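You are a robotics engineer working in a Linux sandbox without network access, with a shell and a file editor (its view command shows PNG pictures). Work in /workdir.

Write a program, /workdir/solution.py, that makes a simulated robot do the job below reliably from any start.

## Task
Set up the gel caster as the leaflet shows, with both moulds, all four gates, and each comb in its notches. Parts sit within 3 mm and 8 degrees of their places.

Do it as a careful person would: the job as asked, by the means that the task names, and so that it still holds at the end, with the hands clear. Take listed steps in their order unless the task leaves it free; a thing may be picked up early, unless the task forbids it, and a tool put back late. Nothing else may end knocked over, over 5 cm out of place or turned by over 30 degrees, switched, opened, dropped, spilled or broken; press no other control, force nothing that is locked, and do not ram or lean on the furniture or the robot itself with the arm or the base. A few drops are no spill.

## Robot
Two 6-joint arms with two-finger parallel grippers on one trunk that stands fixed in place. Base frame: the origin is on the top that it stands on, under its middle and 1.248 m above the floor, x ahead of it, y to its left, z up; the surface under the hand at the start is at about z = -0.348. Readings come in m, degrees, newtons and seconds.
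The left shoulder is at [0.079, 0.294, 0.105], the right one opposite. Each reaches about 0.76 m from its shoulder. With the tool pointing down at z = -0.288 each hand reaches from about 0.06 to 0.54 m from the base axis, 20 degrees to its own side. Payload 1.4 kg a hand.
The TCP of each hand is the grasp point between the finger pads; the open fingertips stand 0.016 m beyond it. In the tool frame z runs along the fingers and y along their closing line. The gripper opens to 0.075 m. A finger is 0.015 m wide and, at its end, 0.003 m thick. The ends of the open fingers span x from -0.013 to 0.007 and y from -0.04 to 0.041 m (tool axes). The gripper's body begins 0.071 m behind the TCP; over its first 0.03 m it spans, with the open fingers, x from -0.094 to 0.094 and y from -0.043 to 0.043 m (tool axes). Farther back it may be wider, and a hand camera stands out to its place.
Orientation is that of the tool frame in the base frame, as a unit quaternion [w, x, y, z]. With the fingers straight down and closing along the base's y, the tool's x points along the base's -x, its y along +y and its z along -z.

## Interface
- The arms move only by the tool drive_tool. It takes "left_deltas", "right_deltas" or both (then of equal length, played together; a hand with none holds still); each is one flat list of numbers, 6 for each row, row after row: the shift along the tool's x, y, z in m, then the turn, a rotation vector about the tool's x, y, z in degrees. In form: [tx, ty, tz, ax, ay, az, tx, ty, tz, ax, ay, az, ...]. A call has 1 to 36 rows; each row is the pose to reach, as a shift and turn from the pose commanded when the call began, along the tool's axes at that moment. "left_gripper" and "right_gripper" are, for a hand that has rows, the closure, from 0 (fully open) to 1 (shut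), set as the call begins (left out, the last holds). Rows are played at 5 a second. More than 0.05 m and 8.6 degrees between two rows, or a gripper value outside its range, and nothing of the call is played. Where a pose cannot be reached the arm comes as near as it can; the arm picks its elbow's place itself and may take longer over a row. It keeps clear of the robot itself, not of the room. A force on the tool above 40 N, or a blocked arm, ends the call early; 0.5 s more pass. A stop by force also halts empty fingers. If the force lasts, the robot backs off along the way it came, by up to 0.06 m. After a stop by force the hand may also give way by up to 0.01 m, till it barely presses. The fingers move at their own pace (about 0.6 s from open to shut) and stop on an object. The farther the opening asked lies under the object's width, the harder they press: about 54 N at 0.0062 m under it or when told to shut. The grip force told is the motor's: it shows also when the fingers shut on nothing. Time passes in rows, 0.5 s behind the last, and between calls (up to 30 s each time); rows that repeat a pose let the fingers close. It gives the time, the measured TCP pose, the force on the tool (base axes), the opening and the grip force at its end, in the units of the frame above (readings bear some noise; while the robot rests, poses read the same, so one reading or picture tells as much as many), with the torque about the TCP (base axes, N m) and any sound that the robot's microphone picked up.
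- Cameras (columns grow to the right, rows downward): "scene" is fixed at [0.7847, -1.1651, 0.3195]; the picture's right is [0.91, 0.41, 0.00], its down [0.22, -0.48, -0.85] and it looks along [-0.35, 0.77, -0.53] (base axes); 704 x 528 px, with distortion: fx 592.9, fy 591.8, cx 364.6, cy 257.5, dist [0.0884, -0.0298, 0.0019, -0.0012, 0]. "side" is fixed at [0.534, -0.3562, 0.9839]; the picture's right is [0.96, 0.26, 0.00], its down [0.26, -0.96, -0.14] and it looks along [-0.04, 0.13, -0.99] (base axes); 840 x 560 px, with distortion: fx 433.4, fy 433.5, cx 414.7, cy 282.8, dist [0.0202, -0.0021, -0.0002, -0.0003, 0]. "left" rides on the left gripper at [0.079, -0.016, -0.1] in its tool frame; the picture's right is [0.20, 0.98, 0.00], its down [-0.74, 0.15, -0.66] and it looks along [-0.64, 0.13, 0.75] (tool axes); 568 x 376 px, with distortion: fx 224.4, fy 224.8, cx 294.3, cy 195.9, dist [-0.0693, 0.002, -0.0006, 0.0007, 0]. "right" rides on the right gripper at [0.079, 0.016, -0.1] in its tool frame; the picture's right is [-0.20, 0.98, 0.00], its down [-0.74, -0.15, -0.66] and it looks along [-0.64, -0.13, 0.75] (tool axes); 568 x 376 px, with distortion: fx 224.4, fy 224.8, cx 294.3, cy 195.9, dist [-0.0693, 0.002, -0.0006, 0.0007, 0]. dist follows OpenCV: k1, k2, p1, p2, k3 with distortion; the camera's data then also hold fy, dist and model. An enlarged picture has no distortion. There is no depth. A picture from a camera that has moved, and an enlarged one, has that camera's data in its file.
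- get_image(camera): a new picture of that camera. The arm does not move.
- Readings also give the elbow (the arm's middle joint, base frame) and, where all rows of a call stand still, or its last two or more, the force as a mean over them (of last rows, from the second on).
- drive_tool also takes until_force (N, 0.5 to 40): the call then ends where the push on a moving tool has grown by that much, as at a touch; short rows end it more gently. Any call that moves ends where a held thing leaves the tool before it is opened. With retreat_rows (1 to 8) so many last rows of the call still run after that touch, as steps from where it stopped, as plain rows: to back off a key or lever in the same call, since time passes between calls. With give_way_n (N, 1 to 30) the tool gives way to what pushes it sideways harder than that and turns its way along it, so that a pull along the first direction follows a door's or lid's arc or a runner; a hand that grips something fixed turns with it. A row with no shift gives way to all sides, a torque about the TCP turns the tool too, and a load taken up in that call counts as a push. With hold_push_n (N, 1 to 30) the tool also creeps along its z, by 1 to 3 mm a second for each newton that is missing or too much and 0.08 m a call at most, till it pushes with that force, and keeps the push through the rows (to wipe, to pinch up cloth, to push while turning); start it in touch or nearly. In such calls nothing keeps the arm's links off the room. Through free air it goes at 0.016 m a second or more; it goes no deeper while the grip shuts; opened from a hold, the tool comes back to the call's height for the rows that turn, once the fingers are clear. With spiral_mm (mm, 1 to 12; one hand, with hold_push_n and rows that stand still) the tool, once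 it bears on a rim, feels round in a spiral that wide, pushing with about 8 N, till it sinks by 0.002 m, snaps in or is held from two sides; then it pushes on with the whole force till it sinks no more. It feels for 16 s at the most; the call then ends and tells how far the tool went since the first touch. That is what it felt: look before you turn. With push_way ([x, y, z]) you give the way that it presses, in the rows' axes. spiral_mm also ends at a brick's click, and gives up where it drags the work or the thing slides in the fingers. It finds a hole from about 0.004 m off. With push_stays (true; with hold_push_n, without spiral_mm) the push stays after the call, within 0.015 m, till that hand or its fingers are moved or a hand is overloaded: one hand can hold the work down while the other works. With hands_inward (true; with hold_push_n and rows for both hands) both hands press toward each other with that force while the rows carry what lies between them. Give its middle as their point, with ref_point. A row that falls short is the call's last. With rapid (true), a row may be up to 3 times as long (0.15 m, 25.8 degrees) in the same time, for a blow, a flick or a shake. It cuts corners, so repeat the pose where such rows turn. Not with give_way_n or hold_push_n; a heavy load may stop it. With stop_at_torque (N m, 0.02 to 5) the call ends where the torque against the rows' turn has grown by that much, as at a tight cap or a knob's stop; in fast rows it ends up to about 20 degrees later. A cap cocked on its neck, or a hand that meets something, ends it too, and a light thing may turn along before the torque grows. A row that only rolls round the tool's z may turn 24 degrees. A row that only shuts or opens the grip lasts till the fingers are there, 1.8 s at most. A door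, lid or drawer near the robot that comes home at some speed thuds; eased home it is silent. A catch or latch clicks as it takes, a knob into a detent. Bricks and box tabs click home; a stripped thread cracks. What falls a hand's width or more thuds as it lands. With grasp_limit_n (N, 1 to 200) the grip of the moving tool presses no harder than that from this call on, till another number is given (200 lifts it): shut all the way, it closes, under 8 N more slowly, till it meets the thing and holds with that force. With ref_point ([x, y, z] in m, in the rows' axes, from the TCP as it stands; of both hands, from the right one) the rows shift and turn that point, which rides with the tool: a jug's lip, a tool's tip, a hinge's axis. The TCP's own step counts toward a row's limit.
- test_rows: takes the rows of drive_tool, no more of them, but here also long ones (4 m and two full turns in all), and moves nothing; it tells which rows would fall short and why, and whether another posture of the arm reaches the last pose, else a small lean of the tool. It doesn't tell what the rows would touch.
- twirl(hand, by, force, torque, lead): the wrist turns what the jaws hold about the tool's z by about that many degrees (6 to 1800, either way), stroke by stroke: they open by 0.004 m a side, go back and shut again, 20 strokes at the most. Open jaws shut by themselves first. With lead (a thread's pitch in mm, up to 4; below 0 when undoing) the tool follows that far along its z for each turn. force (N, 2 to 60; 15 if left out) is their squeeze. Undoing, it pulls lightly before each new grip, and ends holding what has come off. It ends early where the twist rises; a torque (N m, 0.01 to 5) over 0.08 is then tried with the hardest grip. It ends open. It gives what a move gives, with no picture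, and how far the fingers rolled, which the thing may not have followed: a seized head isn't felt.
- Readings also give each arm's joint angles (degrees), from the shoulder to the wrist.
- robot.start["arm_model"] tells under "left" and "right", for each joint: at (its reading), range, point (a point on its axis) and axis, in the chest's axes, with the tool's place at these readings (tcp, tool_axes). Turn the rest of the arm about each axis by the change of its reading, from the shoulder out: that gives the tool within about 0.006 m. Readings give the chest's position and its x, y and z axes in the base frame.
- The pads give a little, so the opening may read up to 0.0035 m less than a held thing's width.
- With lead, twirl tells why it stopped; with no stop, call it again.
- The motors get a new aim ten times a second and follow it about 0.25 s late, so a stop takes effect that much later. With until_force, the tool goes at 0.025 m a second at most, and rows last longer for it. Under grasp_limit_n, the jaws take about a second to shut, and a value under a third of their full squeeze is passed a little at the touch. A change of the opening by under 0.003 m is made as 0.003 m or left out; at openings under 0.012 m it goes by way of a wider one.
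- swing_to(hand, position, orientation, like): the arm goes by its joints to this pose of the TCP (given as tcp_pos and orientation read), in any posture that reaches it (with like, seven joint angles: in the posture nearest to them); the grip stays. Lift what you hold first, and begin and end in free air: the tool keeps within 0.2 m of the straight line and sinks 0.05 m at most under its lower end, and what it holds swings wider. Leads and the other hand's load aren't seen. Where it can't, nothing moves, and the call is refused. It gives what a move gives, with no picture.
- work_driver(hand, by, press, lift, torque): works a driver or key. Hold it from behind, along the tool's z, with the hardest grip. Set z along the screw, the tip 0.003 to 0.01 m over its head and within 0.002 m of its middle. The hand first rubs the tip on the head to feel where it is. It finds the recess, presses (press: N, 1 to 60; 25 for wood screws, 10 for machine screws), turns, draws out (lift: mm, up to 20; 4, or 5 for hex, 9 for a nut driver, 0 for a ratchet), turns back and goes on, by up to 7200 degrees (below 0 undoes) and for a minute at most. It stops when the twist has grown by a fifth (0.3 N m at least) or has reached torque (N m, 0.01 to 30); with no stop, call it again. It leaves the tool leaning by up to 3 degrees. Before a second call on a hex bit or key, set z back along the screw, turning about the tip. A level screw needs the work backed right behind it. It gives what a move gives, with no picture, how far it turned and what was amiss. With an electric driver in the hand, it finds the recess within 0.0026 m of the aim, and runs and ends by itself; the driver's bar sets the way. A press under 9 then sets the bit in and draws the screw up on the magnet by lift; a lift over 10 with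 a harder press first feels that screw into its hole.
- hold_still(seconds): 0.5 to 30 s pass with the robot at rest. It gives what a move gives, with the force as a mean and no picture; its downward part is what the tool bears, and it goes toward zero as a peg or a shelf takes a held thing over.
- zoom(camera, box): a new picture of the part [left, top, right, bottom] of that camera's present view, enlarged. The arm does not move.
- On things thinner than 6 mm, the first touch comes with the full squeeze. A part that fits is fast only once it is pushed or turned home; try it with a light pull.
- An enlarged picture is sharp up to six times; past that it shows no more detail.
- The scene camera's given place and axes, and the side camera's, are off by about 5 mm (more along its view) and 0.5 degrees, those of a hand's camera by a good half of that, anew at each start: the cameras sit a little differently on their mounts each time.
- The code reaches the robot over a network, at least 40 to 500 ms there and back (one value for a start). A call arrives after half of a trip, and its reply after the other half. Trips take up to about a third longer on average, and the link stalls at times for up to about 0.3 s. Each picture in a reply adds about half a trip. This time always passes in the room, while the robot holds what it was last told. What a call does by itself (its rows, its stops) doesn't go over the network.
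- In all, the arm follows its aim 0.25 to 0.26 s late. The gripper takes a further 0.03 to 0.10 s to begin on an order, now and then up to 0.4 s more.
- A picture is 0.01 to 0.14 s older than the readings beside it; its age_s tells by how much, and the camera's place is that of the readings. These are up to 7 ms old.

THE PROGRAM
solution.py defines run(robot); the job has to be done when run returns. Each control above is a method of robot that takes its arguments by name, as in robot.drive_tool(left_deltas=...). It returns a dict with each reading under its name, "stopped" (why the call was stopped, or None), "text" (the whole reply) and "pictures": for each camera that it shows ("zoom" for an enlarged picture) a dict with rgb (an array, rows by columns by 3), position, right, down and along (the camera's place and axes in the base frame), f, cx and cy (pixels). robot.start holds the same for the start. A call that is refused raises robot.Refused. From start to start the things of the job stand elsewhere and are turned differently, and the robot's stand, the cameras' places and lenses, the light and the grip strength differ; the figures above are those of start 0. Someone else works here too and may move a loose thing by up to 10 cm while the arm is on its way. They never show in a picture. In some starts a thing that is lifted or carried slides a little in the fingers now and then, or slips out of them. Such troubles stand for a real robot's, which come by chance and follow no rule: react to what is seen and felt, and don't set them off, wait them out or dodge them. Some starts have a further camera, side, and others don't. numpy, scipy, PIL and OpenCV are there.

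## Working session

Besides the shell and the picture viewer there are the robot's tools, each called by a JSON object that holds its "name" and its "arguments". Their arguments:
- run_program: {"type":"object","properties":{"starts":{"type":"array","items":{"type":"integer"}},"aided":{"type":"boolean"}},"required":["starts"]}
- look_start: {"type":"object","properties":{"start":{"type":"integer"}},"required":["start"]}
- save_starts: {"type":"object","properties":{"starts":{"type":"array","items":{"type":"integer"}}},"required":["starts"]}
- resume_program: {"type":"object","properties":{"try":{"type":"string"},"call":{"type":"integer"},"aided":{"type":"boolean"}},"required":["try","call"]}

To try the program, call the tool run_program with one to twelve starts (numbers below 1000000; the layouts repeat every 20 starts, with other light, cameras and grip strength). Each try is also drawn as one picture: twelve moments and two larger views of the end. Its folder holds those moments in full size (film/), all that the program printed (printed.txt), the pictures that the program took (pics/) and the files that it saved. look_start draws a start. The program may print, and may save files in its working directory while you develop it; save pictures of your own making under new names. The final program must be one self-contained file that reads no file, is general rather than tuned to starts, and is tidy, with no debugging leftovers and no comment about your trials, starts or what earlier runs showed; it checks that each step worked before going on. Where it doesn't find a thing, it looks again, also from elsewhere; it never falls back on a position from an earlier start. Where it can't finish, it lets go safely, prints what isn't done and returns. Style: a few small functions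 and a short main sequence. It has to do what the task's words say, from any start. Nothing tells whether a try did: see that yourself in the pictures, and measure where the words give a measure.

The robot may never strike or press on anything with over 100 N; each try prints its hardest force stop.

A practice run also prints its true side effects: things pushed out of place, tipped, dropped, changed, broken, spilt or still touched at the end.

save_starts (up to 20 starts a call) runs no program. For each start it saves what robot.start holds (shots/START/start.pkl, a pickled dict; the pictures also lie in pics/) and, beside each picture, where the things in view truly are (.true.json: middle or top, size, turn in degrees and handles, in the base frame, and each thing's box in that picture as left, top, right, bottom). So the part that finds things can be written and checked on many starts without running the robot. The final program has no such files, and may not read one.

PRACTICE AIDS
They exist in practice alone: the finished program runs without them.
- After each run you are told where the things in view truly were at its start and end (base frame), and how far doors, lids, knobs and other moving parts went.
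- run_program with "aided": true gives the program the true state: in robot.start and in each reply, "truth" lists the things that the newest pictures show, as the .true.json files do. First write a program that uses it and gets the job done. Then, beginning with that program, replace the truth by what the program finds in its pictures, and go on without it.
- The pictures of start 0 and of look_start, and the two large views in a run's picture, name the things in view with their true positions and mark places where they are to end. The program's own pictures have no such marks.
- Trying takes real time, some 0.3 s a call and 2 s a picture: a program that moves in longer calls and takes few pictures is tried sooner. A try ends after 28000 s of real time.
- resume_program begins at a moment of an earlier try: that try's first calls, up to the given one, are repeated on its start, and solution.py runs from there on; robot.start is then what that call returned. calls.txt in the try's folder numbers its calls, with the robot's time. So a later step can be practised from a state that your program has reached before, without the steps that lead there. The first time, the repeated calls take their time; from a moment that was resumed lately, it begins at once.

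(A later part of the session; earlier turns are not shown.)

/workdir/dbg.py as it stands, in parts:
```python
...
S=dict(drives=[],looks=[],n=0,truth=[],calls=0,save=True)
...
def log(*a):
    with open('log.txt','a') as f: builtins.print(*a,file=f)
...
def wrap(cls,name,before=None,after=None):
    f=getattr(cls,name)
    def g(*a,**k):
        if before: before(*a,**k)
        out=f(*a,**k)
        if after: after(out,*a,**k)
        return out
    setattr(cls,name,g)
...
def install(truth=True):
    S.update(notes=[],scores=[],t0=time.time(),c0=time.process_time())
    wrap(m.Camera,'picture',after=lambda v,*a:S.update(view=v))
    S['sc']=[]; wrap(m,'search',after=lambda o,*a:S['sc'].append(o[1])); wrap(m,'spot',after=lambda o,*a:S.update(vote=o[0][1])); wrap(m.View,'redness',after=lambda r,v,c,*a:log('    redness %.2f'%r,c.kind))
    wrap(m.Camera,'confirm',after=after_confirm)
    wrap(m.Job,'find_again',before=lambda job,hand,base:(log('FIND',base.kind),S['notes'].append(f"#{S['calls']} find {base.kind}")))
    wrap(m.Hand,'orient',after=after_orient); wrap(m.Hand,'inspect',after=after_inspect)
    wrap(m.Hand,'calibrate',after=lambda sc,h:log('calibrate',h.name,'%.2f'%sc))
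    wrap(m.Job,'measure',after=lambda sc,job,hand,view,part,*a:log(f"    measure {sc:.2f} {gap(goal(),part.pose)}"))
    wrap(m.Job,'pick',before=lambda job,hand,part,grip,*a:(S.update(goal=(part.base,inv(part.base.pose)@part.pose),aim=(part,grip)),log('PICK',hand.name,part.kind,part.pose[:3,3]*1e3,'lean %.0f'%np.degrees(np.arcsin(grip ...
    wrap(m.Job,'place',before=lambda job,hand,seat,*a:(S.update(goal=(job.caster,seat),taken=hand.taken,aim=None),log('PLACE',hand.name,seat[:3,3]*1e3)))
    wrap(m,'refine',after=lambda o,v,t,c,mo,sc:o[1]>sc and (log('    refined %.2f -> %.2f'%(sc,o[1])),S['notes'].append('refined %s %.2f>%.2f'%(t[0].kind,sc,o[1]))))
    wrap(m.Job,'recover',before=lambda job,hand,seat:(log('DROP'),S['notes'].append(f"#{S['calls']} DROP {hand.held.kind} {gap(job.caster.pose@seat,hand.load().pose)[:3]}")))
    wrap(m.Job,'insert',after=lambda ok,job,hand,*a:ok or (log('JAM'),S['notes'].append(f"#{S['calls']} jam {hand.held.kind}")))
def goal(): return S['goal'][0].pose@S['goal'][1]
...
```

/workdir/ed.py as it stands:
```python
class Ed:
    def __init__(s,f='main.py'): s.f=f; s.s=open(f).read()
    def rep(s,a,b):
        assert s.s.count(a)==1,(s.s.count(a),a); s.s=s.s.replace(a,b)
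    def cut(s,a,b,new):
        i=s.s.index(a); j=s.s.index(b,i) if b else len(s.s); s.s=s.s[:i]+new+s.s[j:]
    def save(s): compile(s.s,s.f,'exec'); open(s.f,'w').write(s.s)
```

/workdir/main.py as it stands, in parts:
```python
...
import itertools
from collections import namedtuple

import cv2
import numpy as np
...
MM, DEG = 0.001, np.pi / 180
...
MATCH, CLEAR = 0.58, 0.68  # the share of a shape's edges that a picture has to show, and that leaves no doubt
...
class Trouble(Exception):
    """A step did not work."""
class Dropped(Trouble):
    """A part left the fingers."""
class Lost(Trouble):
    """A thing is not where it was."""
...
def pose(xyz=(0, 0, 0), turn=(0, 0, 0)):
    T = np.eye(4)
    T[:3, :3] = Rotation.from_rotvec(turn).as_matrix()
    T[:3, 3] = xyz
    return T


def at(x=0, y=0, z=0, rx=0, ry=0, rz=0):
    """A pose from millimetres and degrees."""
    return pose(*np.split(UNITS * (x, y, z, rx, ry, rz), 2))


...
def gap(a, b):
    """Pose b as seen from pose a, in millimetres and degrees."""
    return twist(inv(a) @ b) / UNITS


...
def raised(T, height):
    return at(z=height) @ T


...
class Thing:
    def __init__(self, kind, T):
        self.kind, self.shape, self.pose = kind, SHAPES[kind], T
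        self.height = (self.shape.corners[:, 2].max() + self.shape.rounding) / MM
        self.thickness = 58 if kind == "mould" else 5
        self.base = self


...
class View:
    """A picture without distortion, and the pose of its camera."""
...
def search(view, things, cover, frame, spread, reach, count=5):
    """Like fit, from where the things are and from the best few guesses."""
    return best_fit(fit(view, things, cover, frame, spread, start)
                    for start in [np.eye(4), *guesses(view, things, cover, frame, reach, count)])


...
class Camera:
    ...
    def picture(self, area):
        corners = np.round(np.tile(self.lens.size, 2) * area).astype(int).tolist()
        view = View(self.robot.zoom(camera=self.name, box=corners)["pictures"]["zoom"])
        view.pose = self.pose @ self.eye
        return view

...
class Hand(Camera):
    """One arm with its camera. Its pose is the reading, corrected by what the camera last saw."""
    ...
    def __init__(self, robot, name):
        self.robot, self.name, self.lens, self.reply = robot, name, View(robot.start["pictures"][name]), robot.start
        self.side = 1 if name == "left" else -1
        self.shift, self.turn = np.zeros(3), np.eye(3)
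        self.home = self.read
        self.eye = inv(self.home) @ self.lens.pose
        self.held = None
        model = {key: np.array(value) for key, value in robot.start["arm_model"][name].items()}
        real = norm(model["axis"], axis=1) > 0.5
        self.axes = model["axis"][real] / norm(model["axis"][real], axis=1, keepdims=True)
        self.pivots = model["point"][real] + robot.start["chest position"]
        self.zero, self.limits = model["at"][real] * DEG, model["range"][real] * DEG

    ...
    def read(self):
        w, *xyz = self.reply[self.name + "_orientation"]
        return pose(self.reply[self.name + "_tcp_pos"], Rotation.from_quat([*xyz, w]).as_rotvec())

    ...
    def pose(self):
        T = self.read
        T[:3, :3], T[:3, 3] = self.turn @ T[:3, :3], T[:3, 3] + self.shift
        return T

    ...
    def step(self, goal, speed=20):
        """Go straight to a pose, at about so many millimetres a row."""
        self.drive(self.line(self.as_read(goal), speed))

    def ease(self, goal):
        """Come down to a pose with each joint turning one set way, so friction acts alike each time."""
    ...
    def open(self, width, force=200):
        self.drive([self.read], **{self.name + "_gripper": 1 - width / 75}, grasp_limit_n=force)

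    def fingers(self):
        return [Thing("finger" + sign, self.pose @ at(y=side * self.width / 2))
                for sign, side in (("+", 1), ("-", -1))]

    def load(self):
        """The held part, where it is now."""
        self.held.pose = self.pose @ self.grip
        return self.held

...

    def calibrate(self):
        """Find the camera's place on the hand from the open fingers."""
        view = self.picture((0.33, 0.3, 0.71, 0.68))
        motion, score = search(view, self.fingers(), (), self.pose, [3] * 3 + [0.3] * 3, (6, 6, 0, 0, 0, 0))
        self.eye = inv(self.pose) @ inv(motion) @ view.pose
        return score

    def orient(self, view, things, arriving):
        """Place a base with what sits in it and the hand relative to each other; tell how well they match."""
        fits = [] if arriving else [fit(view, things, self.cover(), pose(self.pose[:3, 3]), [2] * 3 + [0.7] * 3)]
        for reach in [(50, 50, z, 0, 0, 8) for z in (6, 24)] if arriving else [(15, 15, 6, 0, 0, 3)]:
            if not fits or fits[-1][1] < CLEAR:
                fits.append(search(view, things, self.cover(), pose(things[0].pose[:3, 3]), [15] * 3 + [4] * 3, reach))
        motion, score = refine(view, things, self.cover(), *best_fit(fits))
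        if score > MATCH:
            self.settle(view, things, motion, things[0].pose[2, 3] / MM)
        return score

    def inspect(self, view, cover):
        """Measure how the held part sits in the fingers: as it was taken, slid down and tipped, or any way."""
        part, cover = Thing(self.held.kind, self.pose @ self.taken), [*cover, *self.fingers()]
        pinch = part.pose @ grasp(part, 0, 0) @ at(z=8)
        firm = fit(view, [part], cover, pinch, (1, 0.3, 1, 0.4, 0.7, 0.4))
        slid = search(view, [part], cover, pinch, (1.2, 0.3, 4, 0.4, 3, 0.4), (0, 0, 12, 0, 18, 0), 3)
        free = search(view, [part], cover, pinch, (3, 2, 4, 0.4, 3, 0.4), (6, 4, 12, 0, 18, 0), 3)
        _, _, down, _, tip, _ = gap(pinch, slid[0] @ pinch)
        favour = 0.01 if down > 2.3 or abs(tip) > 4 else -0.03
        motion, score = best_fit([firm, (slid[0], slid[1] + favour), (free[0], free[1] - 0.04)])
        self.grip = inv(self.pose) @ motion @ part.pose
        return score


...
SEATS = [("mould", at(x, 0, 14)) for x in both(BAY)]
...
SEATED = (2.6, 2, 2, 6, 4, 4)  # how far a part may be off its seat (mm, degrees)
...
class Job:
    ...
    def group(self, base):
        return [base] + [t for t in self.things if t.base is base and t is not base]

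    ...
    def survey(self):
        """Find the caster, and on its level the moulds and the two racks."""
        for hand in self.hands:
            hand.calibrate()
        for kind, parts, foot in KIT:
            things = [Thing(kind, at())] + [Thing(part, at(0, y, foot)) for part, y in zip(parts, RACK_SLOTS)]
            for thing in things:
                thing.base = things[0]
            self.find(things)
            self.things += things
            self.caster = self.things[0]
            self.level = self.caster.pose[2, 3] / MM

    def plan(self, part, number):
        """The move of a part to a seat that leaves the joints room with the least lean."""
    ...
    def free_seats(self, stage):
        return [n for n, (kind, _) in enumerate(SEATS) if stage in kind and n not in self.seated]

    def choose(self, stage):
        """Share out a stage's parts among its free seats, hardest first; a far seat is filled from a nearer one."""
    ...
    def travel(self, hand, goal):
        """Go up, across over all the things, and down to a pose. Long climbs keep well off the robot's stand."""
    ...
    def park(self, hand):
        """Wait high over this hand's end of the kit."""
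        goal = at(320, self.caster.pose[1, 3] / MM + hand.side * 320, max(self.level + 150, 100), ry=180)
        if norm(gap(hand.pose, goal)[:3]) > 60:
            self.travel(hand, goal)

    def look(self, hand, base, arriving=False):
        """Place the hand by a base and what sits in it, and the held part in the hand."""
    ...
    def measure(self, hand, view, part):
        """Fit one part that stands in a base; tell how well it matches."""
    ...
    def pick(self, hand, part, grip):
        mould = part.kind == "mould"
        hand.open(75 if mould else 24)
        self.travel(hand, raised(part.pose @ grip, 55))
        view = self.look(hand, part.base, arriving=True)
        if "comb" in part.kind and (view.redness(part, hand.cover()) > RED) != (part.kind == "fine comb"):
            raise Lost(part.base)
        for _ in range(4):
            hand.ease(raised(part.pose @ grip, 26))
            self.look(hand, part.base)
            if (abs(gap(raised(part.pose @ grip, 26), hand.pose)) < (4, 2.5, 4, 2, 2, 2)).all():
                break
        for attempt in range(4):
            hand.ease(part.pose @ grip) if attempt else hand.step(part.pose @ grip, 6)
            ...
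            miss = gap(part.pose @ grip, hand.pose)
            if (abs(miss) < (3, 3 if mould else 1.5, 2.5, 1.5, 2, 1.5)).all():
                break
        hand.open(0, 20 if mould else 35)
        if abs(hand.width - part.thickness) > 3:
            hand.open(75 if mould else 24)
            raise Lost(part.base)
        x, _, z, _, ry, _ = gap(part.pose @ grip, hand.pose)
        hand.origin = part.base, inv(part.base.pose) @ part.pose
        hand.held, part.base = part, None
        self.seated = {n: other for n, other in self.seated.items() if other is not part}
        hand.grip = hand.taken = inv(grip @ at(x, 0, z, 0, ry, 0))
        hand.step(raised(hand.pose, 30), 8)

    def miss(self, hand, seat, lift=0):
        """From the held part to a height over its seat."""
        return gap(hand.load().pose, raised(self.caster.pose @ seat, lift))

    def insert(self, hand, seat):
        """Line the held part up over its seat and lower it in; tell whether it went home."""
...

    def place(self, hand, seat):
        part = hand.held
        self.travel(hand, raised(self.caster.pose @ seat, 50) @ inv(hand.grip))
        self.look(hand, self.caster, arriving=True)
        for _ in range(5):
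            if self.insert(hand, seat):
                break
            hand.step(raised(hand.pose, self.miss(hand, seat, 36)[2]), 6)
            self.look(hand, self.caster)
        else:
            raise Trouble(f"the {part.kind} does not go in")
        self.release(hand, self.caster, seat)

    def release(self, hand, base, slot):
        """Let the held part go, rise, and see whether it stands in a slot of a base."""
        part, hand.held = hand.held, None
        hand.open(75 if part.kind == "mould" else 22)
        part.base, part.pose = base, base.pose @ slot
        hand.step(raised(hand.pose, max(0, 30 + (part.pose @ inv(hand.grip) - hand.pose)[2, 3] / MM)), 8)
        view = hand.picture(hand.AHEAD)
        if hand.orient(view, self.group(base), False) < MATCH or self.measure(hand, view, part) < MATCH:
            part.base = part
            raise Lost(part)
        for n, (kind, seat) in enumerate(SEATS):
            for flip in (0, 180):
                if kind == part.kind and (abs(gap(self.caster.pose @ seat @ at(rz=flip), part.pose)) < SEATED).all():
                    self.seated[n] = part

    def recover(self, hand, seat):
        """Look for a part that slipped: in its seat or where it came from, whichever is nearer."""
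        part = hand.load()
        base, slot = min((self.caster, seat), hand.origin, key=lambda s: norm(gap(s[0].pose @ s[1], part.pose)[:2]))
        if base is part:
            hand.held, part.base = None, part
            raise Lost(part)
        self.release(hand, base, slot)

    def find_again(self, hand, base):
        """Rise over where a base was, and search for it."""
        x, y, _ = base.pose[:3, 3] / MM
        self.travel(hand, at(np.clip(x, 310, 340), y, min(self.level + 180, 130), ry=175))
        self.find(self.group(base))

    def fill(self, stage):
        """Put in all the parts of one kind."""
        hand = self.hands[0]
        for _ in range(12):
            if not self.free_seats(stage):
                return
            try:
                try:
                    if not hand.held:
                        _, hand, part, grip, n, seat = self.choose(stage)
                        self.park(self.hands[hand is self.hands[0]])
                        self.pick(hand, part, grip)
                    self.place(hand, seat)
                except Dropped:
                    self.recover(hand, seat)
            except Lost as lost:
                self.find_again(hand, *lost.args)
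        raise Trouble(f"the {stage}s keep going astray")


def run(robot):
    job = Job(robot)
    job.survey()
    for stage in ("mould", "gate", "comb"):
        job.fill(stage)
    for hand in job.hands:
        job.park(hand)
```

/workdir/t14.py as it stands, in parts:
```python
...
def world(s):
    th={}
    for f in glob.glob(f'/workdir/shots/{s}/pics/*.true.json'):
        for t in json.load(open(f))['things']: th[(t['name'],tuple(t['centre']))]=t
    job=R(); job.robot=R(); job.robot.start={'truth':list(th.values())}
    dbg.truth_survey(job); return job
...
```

```bash
cd /workdir && python3 - <<'E'
import cv2,numpy as np
ims=[cv2.imread(f'runs/020_start116/L{n:03d}.jpg')[150:564,200:650] for n in (77,89,90,95)]
cv2.imwrite('v/m.png',np.hstack(ims))
E
grep -B1 -A4 "L77 \|L86 " runs/020_start116/log.txt | cut -c1-150; grep "held" runs/020_start116/log.txt | awk '{print $2,$(NF-5),$(NF-4),$(NF-3)}' | awk 'NR%6==0' | head -9
```

```text
   #234 t368 l rows 8 d [1.3 0.3 0.1 -0.1 0.1 0.2] F [-1.9 1.8 1.3] w 4.1 g 34  
 L77 #235 l caster sc 0.75 corr [2.7 -0.0 -4.0] base [352.7 49.8 88.9]
    held 0.66 [0.4 0.8 28.2 0.2 0.1 -0.0] slid [1.4 3.8 1.5 0.0 0.0 -0.2]
   #236 t370 l rows 4 d [0.5 1.0 7.7 -0.1 0.0 -0.0] F [-1.6 1.2 1.1] w 4.1 g 35  
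 L78 #237 l caster sc 0.75 corr [2.5 -0.0 -3.9] base [353.0 50.4 88.9]
    held 0.65 [-0.1 -0.0 20.6 0.0 0.2 -0.1] slid [1.3 3.8 1.4 0.1 -0.0 -0.2]
--
   #258 t403 l rows 16 d [-362.9 7.6 44.0 0.5 0.2 0.4] F [-2.9 2.2 1.0] w 4.1 g 35  
 L86 #259 l caster sc 0.77 corr [2.4 -0.4 -4.1] base [353.1 50.1 88.8]
    held 0.68 [-4.2 0.5 52.8 -1.0 2.2 -0.2] slid [1.0 3.8 1.1 0.2 -0.9 -0.2]
   #260 t407 l rows 8 d [6.3 2.2 23.6 0.9 2.2 -0.3] F [-1.1 1.5 2.0] w 4.1 g 35  
 L87 #261 l caster sc 0.75 corr [1.7 -0.4 -4.1] base [352.2 49.4 88.9]
    held 0.68 [3.9 2.6 27.0 0.6 -0.6 -0.1] slid [1.0 3.8 1.2 0.1 -0.9 -0.2]
0.79 [-0.0 0.3 0.4
0.77 [3.3 1.1 0.1
0.75 [0.6 0.2 0.4
0.75 [-0.2 -0.4 0.7
0.73 [0.6 -0.2 0.6
0.75 [-0.4 0.1 0.1
0.72 [-0.0 0.0 0.1
0.65 [1.3 3.8 1.4
0.69 [1.0 3.8 1.3
```

View /workdir/v/m.png

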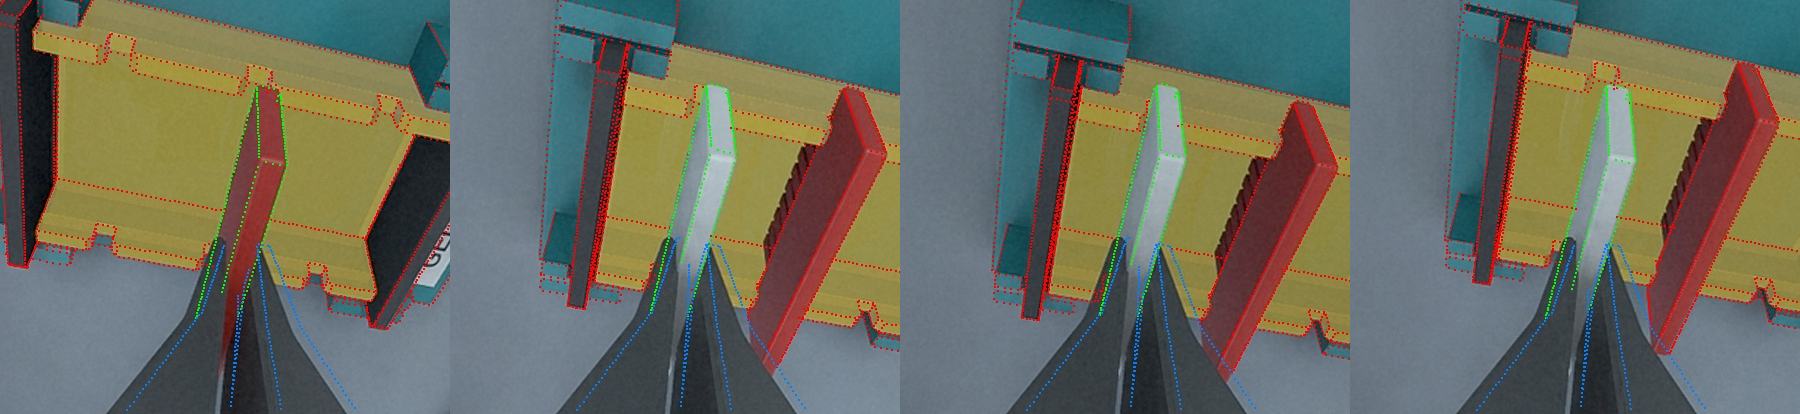

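```bash
cd /workdir && grep -h calibrate runs/0{19,20}_start*/log.txt | awk '{printf "%s ",$3}'; echo; grep calibrate runs/0{19,20}_start{116,124,131,117}/log.txt | cut -c6-; ls runs/020_start116/pics | head -8; cat > t30.py <<'E'
from t11 import *
from main import *
import glob
for run in sorted(glob.glob('runs/019_*')+glob.glob('runs/020_*')):
    line=run[5:]; seen=set()
    for f in sorted(glob.glob(run+'/L*.pkl')):
        d=pickle.load(open(f,'rb'))
        if d['held'] or d['width']>30 or (d['hand'],) in seen or 'rack' not in d['group'][0][0]: continue
        seen.add((d['hand'],)); d=load(f)
        mo,sc=search(d['view'],d['fingers'],[],d['pose'],[3]*3+[.3]*3,(6,6,0,0,0,0))
        line+=f" | {d['hand'][0]} eye {d['eye'][:3,3]*1e3} off {gap(d['pose'],mo@d['pose'])[:3]} {sc:.2f}"
    print(line)
E
python3 t30.py
```

```text
0.78 0.73 0.75 0.72 0.73 0.75 0.49 0.73 0.78 0.69 0.75 0.74 0.78 0.73 0.81 0.54 0.80 0.72 0.78 0.74 0.77 0.76 0.72 0.74 0.78 0.73 0.73 0.75 0.49 0.73 0.81 0.76 0.73 0.73 0.74 0.73 0.74 0.77 0.77 0.73 0.71 0.76 0.75 0.76 0.77 0.73 0.71 0.71 
019_start116/log.txt:calibrate left 0.49
019_start116/log.txt:calibrate right 0.73
019_start124/log.txt:calibrate left 0.81
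019_start124/log.txt:calibrate right 0.54
019_start131/log.txt:calibrate left 0.78
019_start131/log.txt:calibrate right 0.74
019_start117/log.txt:calibrate left 0.78
019_start117/log.txt:calibrate right 0.69
020_start116/log.txt:calibrate left 0.49
020_start116/log.txt:calibrate right 0.73
020_start124/log.txt:calibrate left 0.81
020_start124/log.txt:calibrate right 0.76
000_left.json
000_left.png
000_right.json
000_right.png
000_scene.json
000_scene.png
000_side.json
000_side.png
019_start111 | r eye [83.1 17.2 -102.8] off [-0.6 -0.2 0.8] 0.81
019_start113 | r eye [78.8 16.1 -101.1] off [0.0 -0.1 -0.0] 0.78 | l eye [79.0 -16.7 -100.8] off [-0.1 -0.0 0.2] 0.83
019_start114 | r eye [83.0 14.9 -104.6] off [-0.1 -0.1 0.1] 0.78 | l eye [84.2 -17.5 -104.8] off [0.2 -0.1 -0.3] 0.80
019_start116
019_start117 | r eye [79.5 17.0 -101.7] off [-0.0 -0.1 -0.1] 0.82 | l eye [84.1 -17.3 -101.2] off [-0.1 -0.0 0.2] 0.82
019_start118 | r eye [79.9 12.7 -101.6] off [-0.5 -0.2 0.8] 0.78 | l eye [78.9 -15.3 -101.1] off [-0.3 0.1 0.6] 0.78
019_start123 | r eye [80.3 17.0 -101.4] off [-0.2 -0.1 0.4] 0.80 | l eye [83.2 -19.6 -102.9] off [-0.0 -0.1 -0.0] 0.83
019_start124
019_start129 | l eye [78.4 -18.0 -102.0] off [0.1 -0.1 -0.3] 0.83 | r eye [81.6 17.2 -103.6] off [-0.3 -0.1 0.5] 0.80
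019_start131 | r eye [80.0 13.9 -98.3] off [-0.0 -0.1 0.1] 0.78 | l eye [75.8 -17.0 -96.9] off [-0.2 -0.0 0.3] 0.83
019_start139 | l eye [84.3 -17.5 -103.6] off [-0.4 0.1 0.6] 0.83 | r eye [80.8 16.9 -101.8] off [-0.5 -0.2 0.8] 0.83
019_start23 | r eye [79.2 17.0 -100.9] off [-0.2 -0.1 0.4] 0.78 | l eye [79.6 -17.8 -100.8] off [0.0 -0.1 -0.2] 0.81
020_start111 | r eye [83.1 17.2 -102.8] off [-0.4 -0.2 0.6] 0.80 | l eye [80.9 -15.3 -99.6] off [-0.6 0.1 1.0] 0.81
020_start114 | r eye [83.0 14.9 -104.6] off [-0.1 -0.1 0.1] 0.81 | l eye [84.2 -17.5 -104.8] off [0.1 -0.1 -0.2] 0.80
020_start116 | r eye [77.8 16.6 -100.2] off [-0.0 -0.1 0.1] 0.79 | l eye [76.9 -20.1 -98.7] off [3.2 -3.0 -5.4] 0.83
020_start124 | l eye [83.9 -17.5 -104.7] off [0.1 -0.1 -0.3] 0.83 | r eye [76.3 14.8 -93.6] off [-0.1 -0.1 0.3] 0.80
020_start140 | r eye [78.3 13.9 -101.4] off [-0.5 -0.2 0.8] 0.73 | l eye [76.7 -16.4 -97.1] off [-0.1 -0.0 0.1] 0.79
020_start141 | r eye [78.4 16.1 -96.6] off [-0.0 -0.1 0.0] 0.78 | l eye [80.4 -15.1 -102.8] off [-0.2 0.0 0.4] 0.79
020_start142 | r eye [78.4 13.8 -100.7] off [-0.4 -0.1 0.7] 0.82 | l eye [80.2 -17.6 -100.8] off [-0.1 -0.0 0.1] 0.82
020_start143 | r eye [79.0 16.5 -98.2] off [-0.4 -0.1 0.6] 0.80 | l eye [82.4 -15.2 -105.7] off [-0.6 0.1 1.1] 0.78
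020_start144 | l eye [76.2 -12.9 -95.9] off [-0.1 -0.1 -0.1] 0.77 | r eye [79.0 15.0 -100.4] off [-0.6 -0.2 1.0] 0.80
020_start145 | r eye [78.2 16.9 -99.8] off [0.1 -0.1 -0.1] 0.80 | l eye [80.9 -15.7 -103.2] off [-0.6 0.1 0.9] 0.78
020_start146 | r eye [75.4 13.9 -98.8] off [0.6 0.0 -0.9] 0.75 | l eye [76.7 -13.0 -99.0] off [0.5 -0.1 -0.8] 0.78
020_start147 | r eye [79.0 18.5 -101.9] off [-0.4 -0.1 0.3] 0.79 | l eye [78.3 -14.0 -99.0] off [-0.3 0.1 0.5] 0.78grep: runs/020_start131/log.txt: No such file or directory
grep: runs/020_start117/log.txt: No such file or directory
```

```bash
cd /workdir && ls runs/020_start116/pics | sed -n 9,14p; cat runs/020_start116/pics/$(ls runs/020_start116/pics | sed -n 9p) | head -c 600; echo; cat > t31.py <<'E'
import json,glob,cv2,time,pickle
from main import *
np.set_printoptions(formatter={'float':lambda v:'%.1f'%v},linewidth=200)
def pic(f):
    d=json.load(open(f)); d['rgb']=cv2.imread(f[:-4]+'png')[:,:,::-1].copy(); return d
for run in ['runs/020_start116','runs/019_start124','runs/019_start117','runs/020_start146','runs/020_start144']:
    zs=sorted(glob.glob(run+'/pics/*zoom*.json'))[:2]
    for name,f in zip(('left','right'),zs):
        p=pic(f); view=View(p); nom=pose((.079,-.016 if name=='left' else .016,-.1))
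        d=[d for d in (pickle.load(open(g,'rb')) for g in sorted(glob.glob(run+'/L*.pkl'))[:20]) if d['hand']==name][0]
        eye=d['eye'].copy(); st=pickle.load(open('shots/0/start.pkl','rb'))
        class R: start=st
        e0=Hand(R,name).eye; T=view.pose@inv(e0)
        fing=[Thing('finger'+s,T@at(y=k*37.5)) for s,k in(('+',1),('-',-1))]; line=run[-8:]+name[0]
        for reach in ((6,6,0,0,0,0),(9,9,9,0,0,0)):
            t=time.time(); mo,sc=search(view,fing,(),T,[3]*3+[.3]*3,reach); line+=f" | {gap(T,mo@T)} {sc:.2f} {time.time()-t:.1f}s"
        print(line)
E
python3 t31.py
```

```text
001_zoom.json
001_zoom.png
002_zoom.json
002_zoom.png
003_zoom.json
003_zoom.png
{"position": [0.2259, 0.1224, 0.2198], "right": [-0.1916, 0.9814, -0.0115], "down": [0.7376, 0.1517, 0.658], "along": [0.6476, 0.1176, -0.7529], "f": 574.6, "cx": 282.5, "cy": 218.3, "age_s": 0.046}
start116l | [1.3 4.3 -0.8 0.0 0.2 0.5] 0.49 0.2s | [5.0 1.1 -7.1 -0.1 -0.1 0.1] 0.79 0.2s
start116r | [0.7 -0.5 0.8 0.1 -0.1 0.2] 0.73 0.2s | [0.7 -0.5 0.8 0.1 -0.1 0.2] 0.73 0.2s
start124l | [-5.3 2.4 4.8 -0.0 0.0 -0.1] 0.81 0.2s | [-5.3 2.4 4.8 -0.0 0.0 -0.1] 0.81 0.2s
start124r | [2.0 1.2 -6.4 0.1 -0.4 0.2] 0.76 0.2s | [2.0 1.2 -6.4 0.1 -0.4 0.2] 0.76 0.2s
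start117l | [-6.3 1.7 1.1 0.1 -0.3 0.0] 0.78 0.2s | [-6.3 1.7 1.1 0.1 -0.3 0.0] 0.78 0.2s
start117r | [-1.8 -1.3 1.7 0.2 -0.5 0.3] 0.69 0.2s | [-1.8 -1.3 1.7 0.2 -0.5 0.3] 0.69 0.2s
start146l | [1.6 -2.7 -1.4 0.3 -0.2 -0.1] 0.77 0.2s | [1.6 -2.7 -1.4 0.3 -0.2 -0.1] 0.77 0.2s
start146r | [3.3 2.8 -1.0 -0.2 -0.1 0.2] 0.72 0.2s | [3.3 2.8 -1.0 -0.2 -0.1 0.2] 0.72 0.2s
start144l | [1.8 -2.5 -4.0 -0.1 -0.2 0.2] 0.72 0.2s | [1.8 -2.5 -4.0 -0.1 -0.2 0.2] 0.72 0.2s
start144r | [-1.1 1.4 0.6 -0.0 -0.4 0.1] 0.76 0.2s | [-1.1 1.4 0.6 -0.0 -0.4 0.1] 0.76 0.2s
```

```bash
cd /workdir && cp main.py main_v5.py && cat > e5.py <<'E'
from ed import Ed
e=Ed()
e.rep("        self.held = None\n        model","        self.held, self.calibrated = None, False\n        model")
e.cut('    def calibrate(self):','    def orient(','''    def calibrate(self):
        """Find the camera's place on the hand from the open fingers, unless that is known."""
        if self.calibrated:
            return
        view = self.picture((0.33, 0.3, 0.71, 0.68))
        motion, score = search(view, self.fingers(), (), self.pose, [3] * 3 + [0.3] * 3, (12, 10, 12, 0, 0, 0), 8)
        if score > MATCH:
            self.eye, self.calibrated = inv(self.pose) @ inv(motion) @ view.pose, score > CLEAR

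''')
e.rep("(3, 2, 4, 0.4, 3, 0.4), (6, 4, 12, 0, 18, 0), 3)","(3, 0.4, 4, 0.4, 3, 0.4), (8, 0, 12, 0, 18, 0), 3)")
e.rep('''        view = self.look(hand, part.base, arriving=True)
''','''        hand.calibrate()
        view = self.look(hand, part.base, arriving=True)
''')
e.rep('''        hand.origin = part.base, inv(part.base.pose) @ part.pose
''','''        hand.origin = part.base, part.pose
''')
e.rep('''        mould = part.kind == "mould"
        hand.open(75 if mould else 24)
''','''        mould = part.kind == "mould"
        hand.open(part.opening)
''')
e.rep("            hand.open(75 if mould else 24)\n","            hand.open(part.opening)\n")
e.rep('''        self.thickness = 58 if kind == "mould" else 5
''','''        self.thickness, self.opening = (58, 75) if kind == "mould" else (5, 23)
''')
e.cut('    def place(self, hand, seat):','    def find_again(','''    def place(self, hand, seat):
        """Bring the held part into its seat; after two jams, try a little to either end."""
        self.travel(hand, raised(self.caster.pose @ seat, 50) @ inv(hand.grip))
        self.look(hand, self.caster, arriving=True)
        for aside in (0, 0, 1.5, -1.5, 0, 3, -3):
            if self.insert(hand, seat @ (at(y=aside) if hand.held.kind == "mould" else at(x=aside))):
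                return
            hand.step(raised(hand.pose, self.miss(hand, seat, 36)[2]), 6)
            self.look(hand, self.caster)
        raise Trouble(f"the {hand.held.kind} does not go in")

    def release(self, hand, base, where):
        """Open, rise, and find the part that was held: it should stand at a pose in a base."""
        part, hand.held = hand.held, None
        part.base, part.pose = base, where
        hand.open(part.opening)
        hand.step(raised(hand.pose, max(0, 30 + (where @ inv(hand.grip) - hand.pose)[2, 3] / MM)), 8)
        for again in (False, True):
            if again:
                self.travel(hand, raised(part.pose @ inv(hand.grip), 55))
            view = hand.picture(hand.AHEAD)
            if hand.orient(view, self.group(base), again) > MATCH and self.measure(hand, view, part) > MATCH:
                return
        part.base = part
        raise Lost(part)

    def carry(self, move):
        """Make one move and check it. A part that slips is looked for at the nearer end of its way."""
        _, hand, part, grip, number, seat = move
        try:
            if not hand.held:
                self.park(self.hands[hand is self.hands[0]])
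                self.pick(hand, part, grip)
            self.place(hand, seat)
        except Dropped as slip:
            print(slip)
        ends = [(self.caster, self.caster.pose @ seat), hand.origin]
        self.release(hand, *min(ends, key=lambda end: norm(gap(end[1], hand.load().pose)[:2])))
        if (abs(gap(self.caster.pose @ seat, part.pose)) < SEATED).all():
            self.seated[number] = part

''')
e.cut('    def fill(self, stage):',None,'''    def fill(self, stage):
        """Put in all the parts of one kind."""
        move = None
        for _ in range(12):
            if not move or not move.hand.held:
                move = self.choose(stage)
            try:
                self.carry(move)
            except Lost as lost:
                self.find_again(move.hand, *lost.args)
            if not self.free_seats(stage):
                return
        raise Trouble(f"the {stage}s keep going astray")

    def withdraw(self, hand):
        """Set down what the hand still holds where it came from, and get clear."""
        if hand.held:
            part, hand.held = hand.held, None
            self.travel(hand, raised(hand.origin[1] @ inv(hand.grip), 40))
            hand.ease(hand.origin[1] @ inv(hand.grip))
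            hand.open(part.opening)
        if self.caster:
            self.park(hand)


def run(robot):
    job = Job(robot)
    try:
        job.survey()
        for stage in ("mould", "gate", "comb"):
            job.fill(stage)
    except (Trouble, robot.Refused) as trouble:
        print(f"Stopped: {trouble}.")
    for hand in job.hands:
        with suppress(Trouble, robot.Refused):
            job.withdraw(hand)
    missing = [SEATS[n][0] for n in job.free_seats("")]
    print("Not in place: " + ", ".join(missing) if missing else "The gel caster is set up.")
''')
e.rep("from collections import namedtuple\n","from collections import namedtuple\nfrom contextlib import suppress\n")
e.save()
s=open('dbg.py').read()
i=s.index("    wrap(m.Job,'recover'"); j=s.index("    wrap(m.Job,'insert'")
s=s[:i]+"""    wrap(m.Job,'release',before=lambda job,hand,base,where:(log('RELEASE',base.kind,gap(where,hand.load().pose)),S.update(goal=(base,inv(base.pose)@where))))
"""+s[j:]
s=s.replace("""after=lambda sc,h:log('calibrate',h.name,'%.2f'%sc))""","""after=lambda sc,h:h.calibrated or S['notes'].append('uncalibrated '+h.name))""")
open('dbg.py','w').write(s)
E
python3 e5.py; cat > t32.py <<'E'
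import pickle, dbg, sys, time
from main import *
from t14 import world
class R: pass
for s in (0,2,6,8,11,4,9):
    r=R(); r.start=pickle.load(open(f'shots/{s}/start.pkl','rb')); job=Job(r); w=world(s)
    job.things,job.caster=w.things,w.caster; job.level=job.caster.pose[2,3]/MM
    line=f'{s}:'
    for part in [t for t in w.things if t.kind=='mould']:
        P=part.pose
        for dx,dy,rz in ((100,0,0),(-100,0,0),(70,0,40),(70,0,-40),(-70,0,40),(-70,0,-40)):
            part.pose=at(dx,dy)@P@at(rz=rz)
            line+=' %.0f'%min(job.plan(part,n).cost for n in (0,1))
        line+=' |'
    print(line)
E
python3 t32.py; grep -h "tray" shots/0/pics/*.true.json | head -2 | cut -c1-300; python3 - <<'E'
import json,glob
for f in glob.glob('/workdir/shots/9/pics/*.true.json'):
    for t in json.load(open(f))['things']:
        if 'tray' in t['name']: print(t)
E
grep -A12 "FIND" runs/019_start113/log.txt | cut -c1-150 | grep -v "^   #"
```

```text
0: 11 9 10 10 9 9 | 11 9 10 10 9 9 |
2: 11 9 11 11 10 10 | 11 9 10 10 9 9 |
6: 11 9 10 10 9 9 | 11 9 11 11 9 9 |
8: 13 9 11 11 9 9 | 16 9 11 11 10 10 |
11: 16 10 11 11 10 10 | 11 9 11 11 9 9 |
4: 20 19 20 20 16 19 | 10 8 10 10 8 8 |
9: 10 8 10 10 8 8 | 10 9 10 10 9 9 |
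{'name': 'gel kit tray', 'centre': [0.307, 0.01, 0.006], 'size': [0.84, 0.3, 0.012], 'yaw': -90.0, 'tilt': 0, 'foot_top_z': [0.0, 0.012], 'box': [323, 110, 419, 331]}
{'name': 'gel kit tray', 'centre': [0.307, 0.01, 0.006], 'size': [0.84, 0.3, 0.012], 'yaw': -90.0, 'tilt': 0, 'foot_top_z': [0.0, 0.012], 'box': [273, 187, 564, 321]}
{'name': 'gel kit tray', 'centre': [0.307, 0.01, 0.006], 'size': [0.84, 0.3, 0.012], 'yaw': -90.0, 'tilt': 0, 'foot_top_z': [0.0, 0.012], 'box': [78, -64, 646, 219]}
{'name': 'gel kit tray', 'centre': [0.307, 0.01, 0.006], 'size': [0.84, 0.3, 0.012], 'yaw': -90.0, 'tilt': 0, 'foot_top_z': [0.0, 0.012], 'box': [-53, -59, 535, 217]}
FIND mould
 C6 right mould True sc 0.79 vote 0.61 guess [-3 97  1  0] got [-8 95  1  5]
PICK left mould [357.1 230.9 -343.4] lean -5
 L3 #46 l mould sc 0.78 corr [1.4 -1.4 -1.4] base [350.4 233.9 90.1] hand [-12.1 -2.7 -55.0 0.3 -0.4 -0.4]
 L4 #48 l mould sc 0.78 corr [1.1 -1.2 -1.4] base [350.3 234.1 90.1] hand [-3.2 -0.9 -25.9 -0.2 -0.2 0.1]
```

```bash
cd /workdir && cat > e6.py <<'E'
from ed import Ed
e=Ed()
e.rep('''            self.place(hand, seat)
        except Dropped as slip:
            print(slip)
        ends = [(self.caster, self.caster.pose @ seat), hand.origin]
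        self.release(hand, *min(ends, key=lambda end: norm(gap(end[1], hand.load().pose)[:2])))
''','''            self.place(hand, seat)
            ends = []
        except Dropped:
            ends = [hand.origin]
        ends.append((self.caster, self.caster.pose @ seat))
        self.release(hand, *min(ends, key=lambda end: norm(gap(end[1], hand.load().pose)[:2])))
''')
e.save()
E
python3 e6.py; cat > inj.py <<'E'
"""dev only: exercise the recovery paths by letting go on purpose"""
import os, dbg, main as m
from main import *
def go(robot):
    s=int(os.getcwd().split('start')[1])
    kind,when={200:('mould','travel'),201:('mould','seat'),203:('mould','lift'),205:('gate','seat'),207:('gate','lift'),210:('gate','stuck'),212:('gate','travel'),209:('comb','seat'),213:('comb','lift'),215:('gate','askew')}[s]
    done=[]
    def drop(hand):
        done.append(1); part=hand.held; hand.held=None; hand.open(part.opening); hand.held=part; dbg.say('INJECT',kind,when,'call',dbg.S['calls']); raise Dropped('injected')
    place,insert=m.Job.place,m.Job.insert
    def p(job,hand,seat):
        if not done and kind in hand.held.kind:
            if when=='lift': drop(hand)
            if when=='travel':
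                job.travel(hand,raised(hand.pose,70)); drop(hand)
            if when=='stuck': raise Trouble('injected: does not go in')
        return place(job,hand,seat)
    def i(job,hand,seat):
        if not done and kind in hand.held.kind and when in('seat','askew'):
            for _ in range(2):
                hand.ease(raised(job.caster.pose@seat@at(x=4*(when=='askew')),28.5 if when=='seat' else 21)@inv(hand.grip)); job.look(hand,job.caster)
            drop(hand)
        return insert(job,hand,seat)
    m.Job.place,m.Job.insert=p,i
    fill=m.Job.fill
    def f(job,stage):
        if done: raise Trouble('test over')
        if kind=='comb' and stage=='gate': return
        fill(job,stage)
    m.Job.fill=f
    dbg.go(robot)
E
cat > solution.py <<'E'
import sys; sys.path.insert(0,'/workdir')
import inj
def run(robot): inj.go(robot)
E
```

```text
(no output)
```

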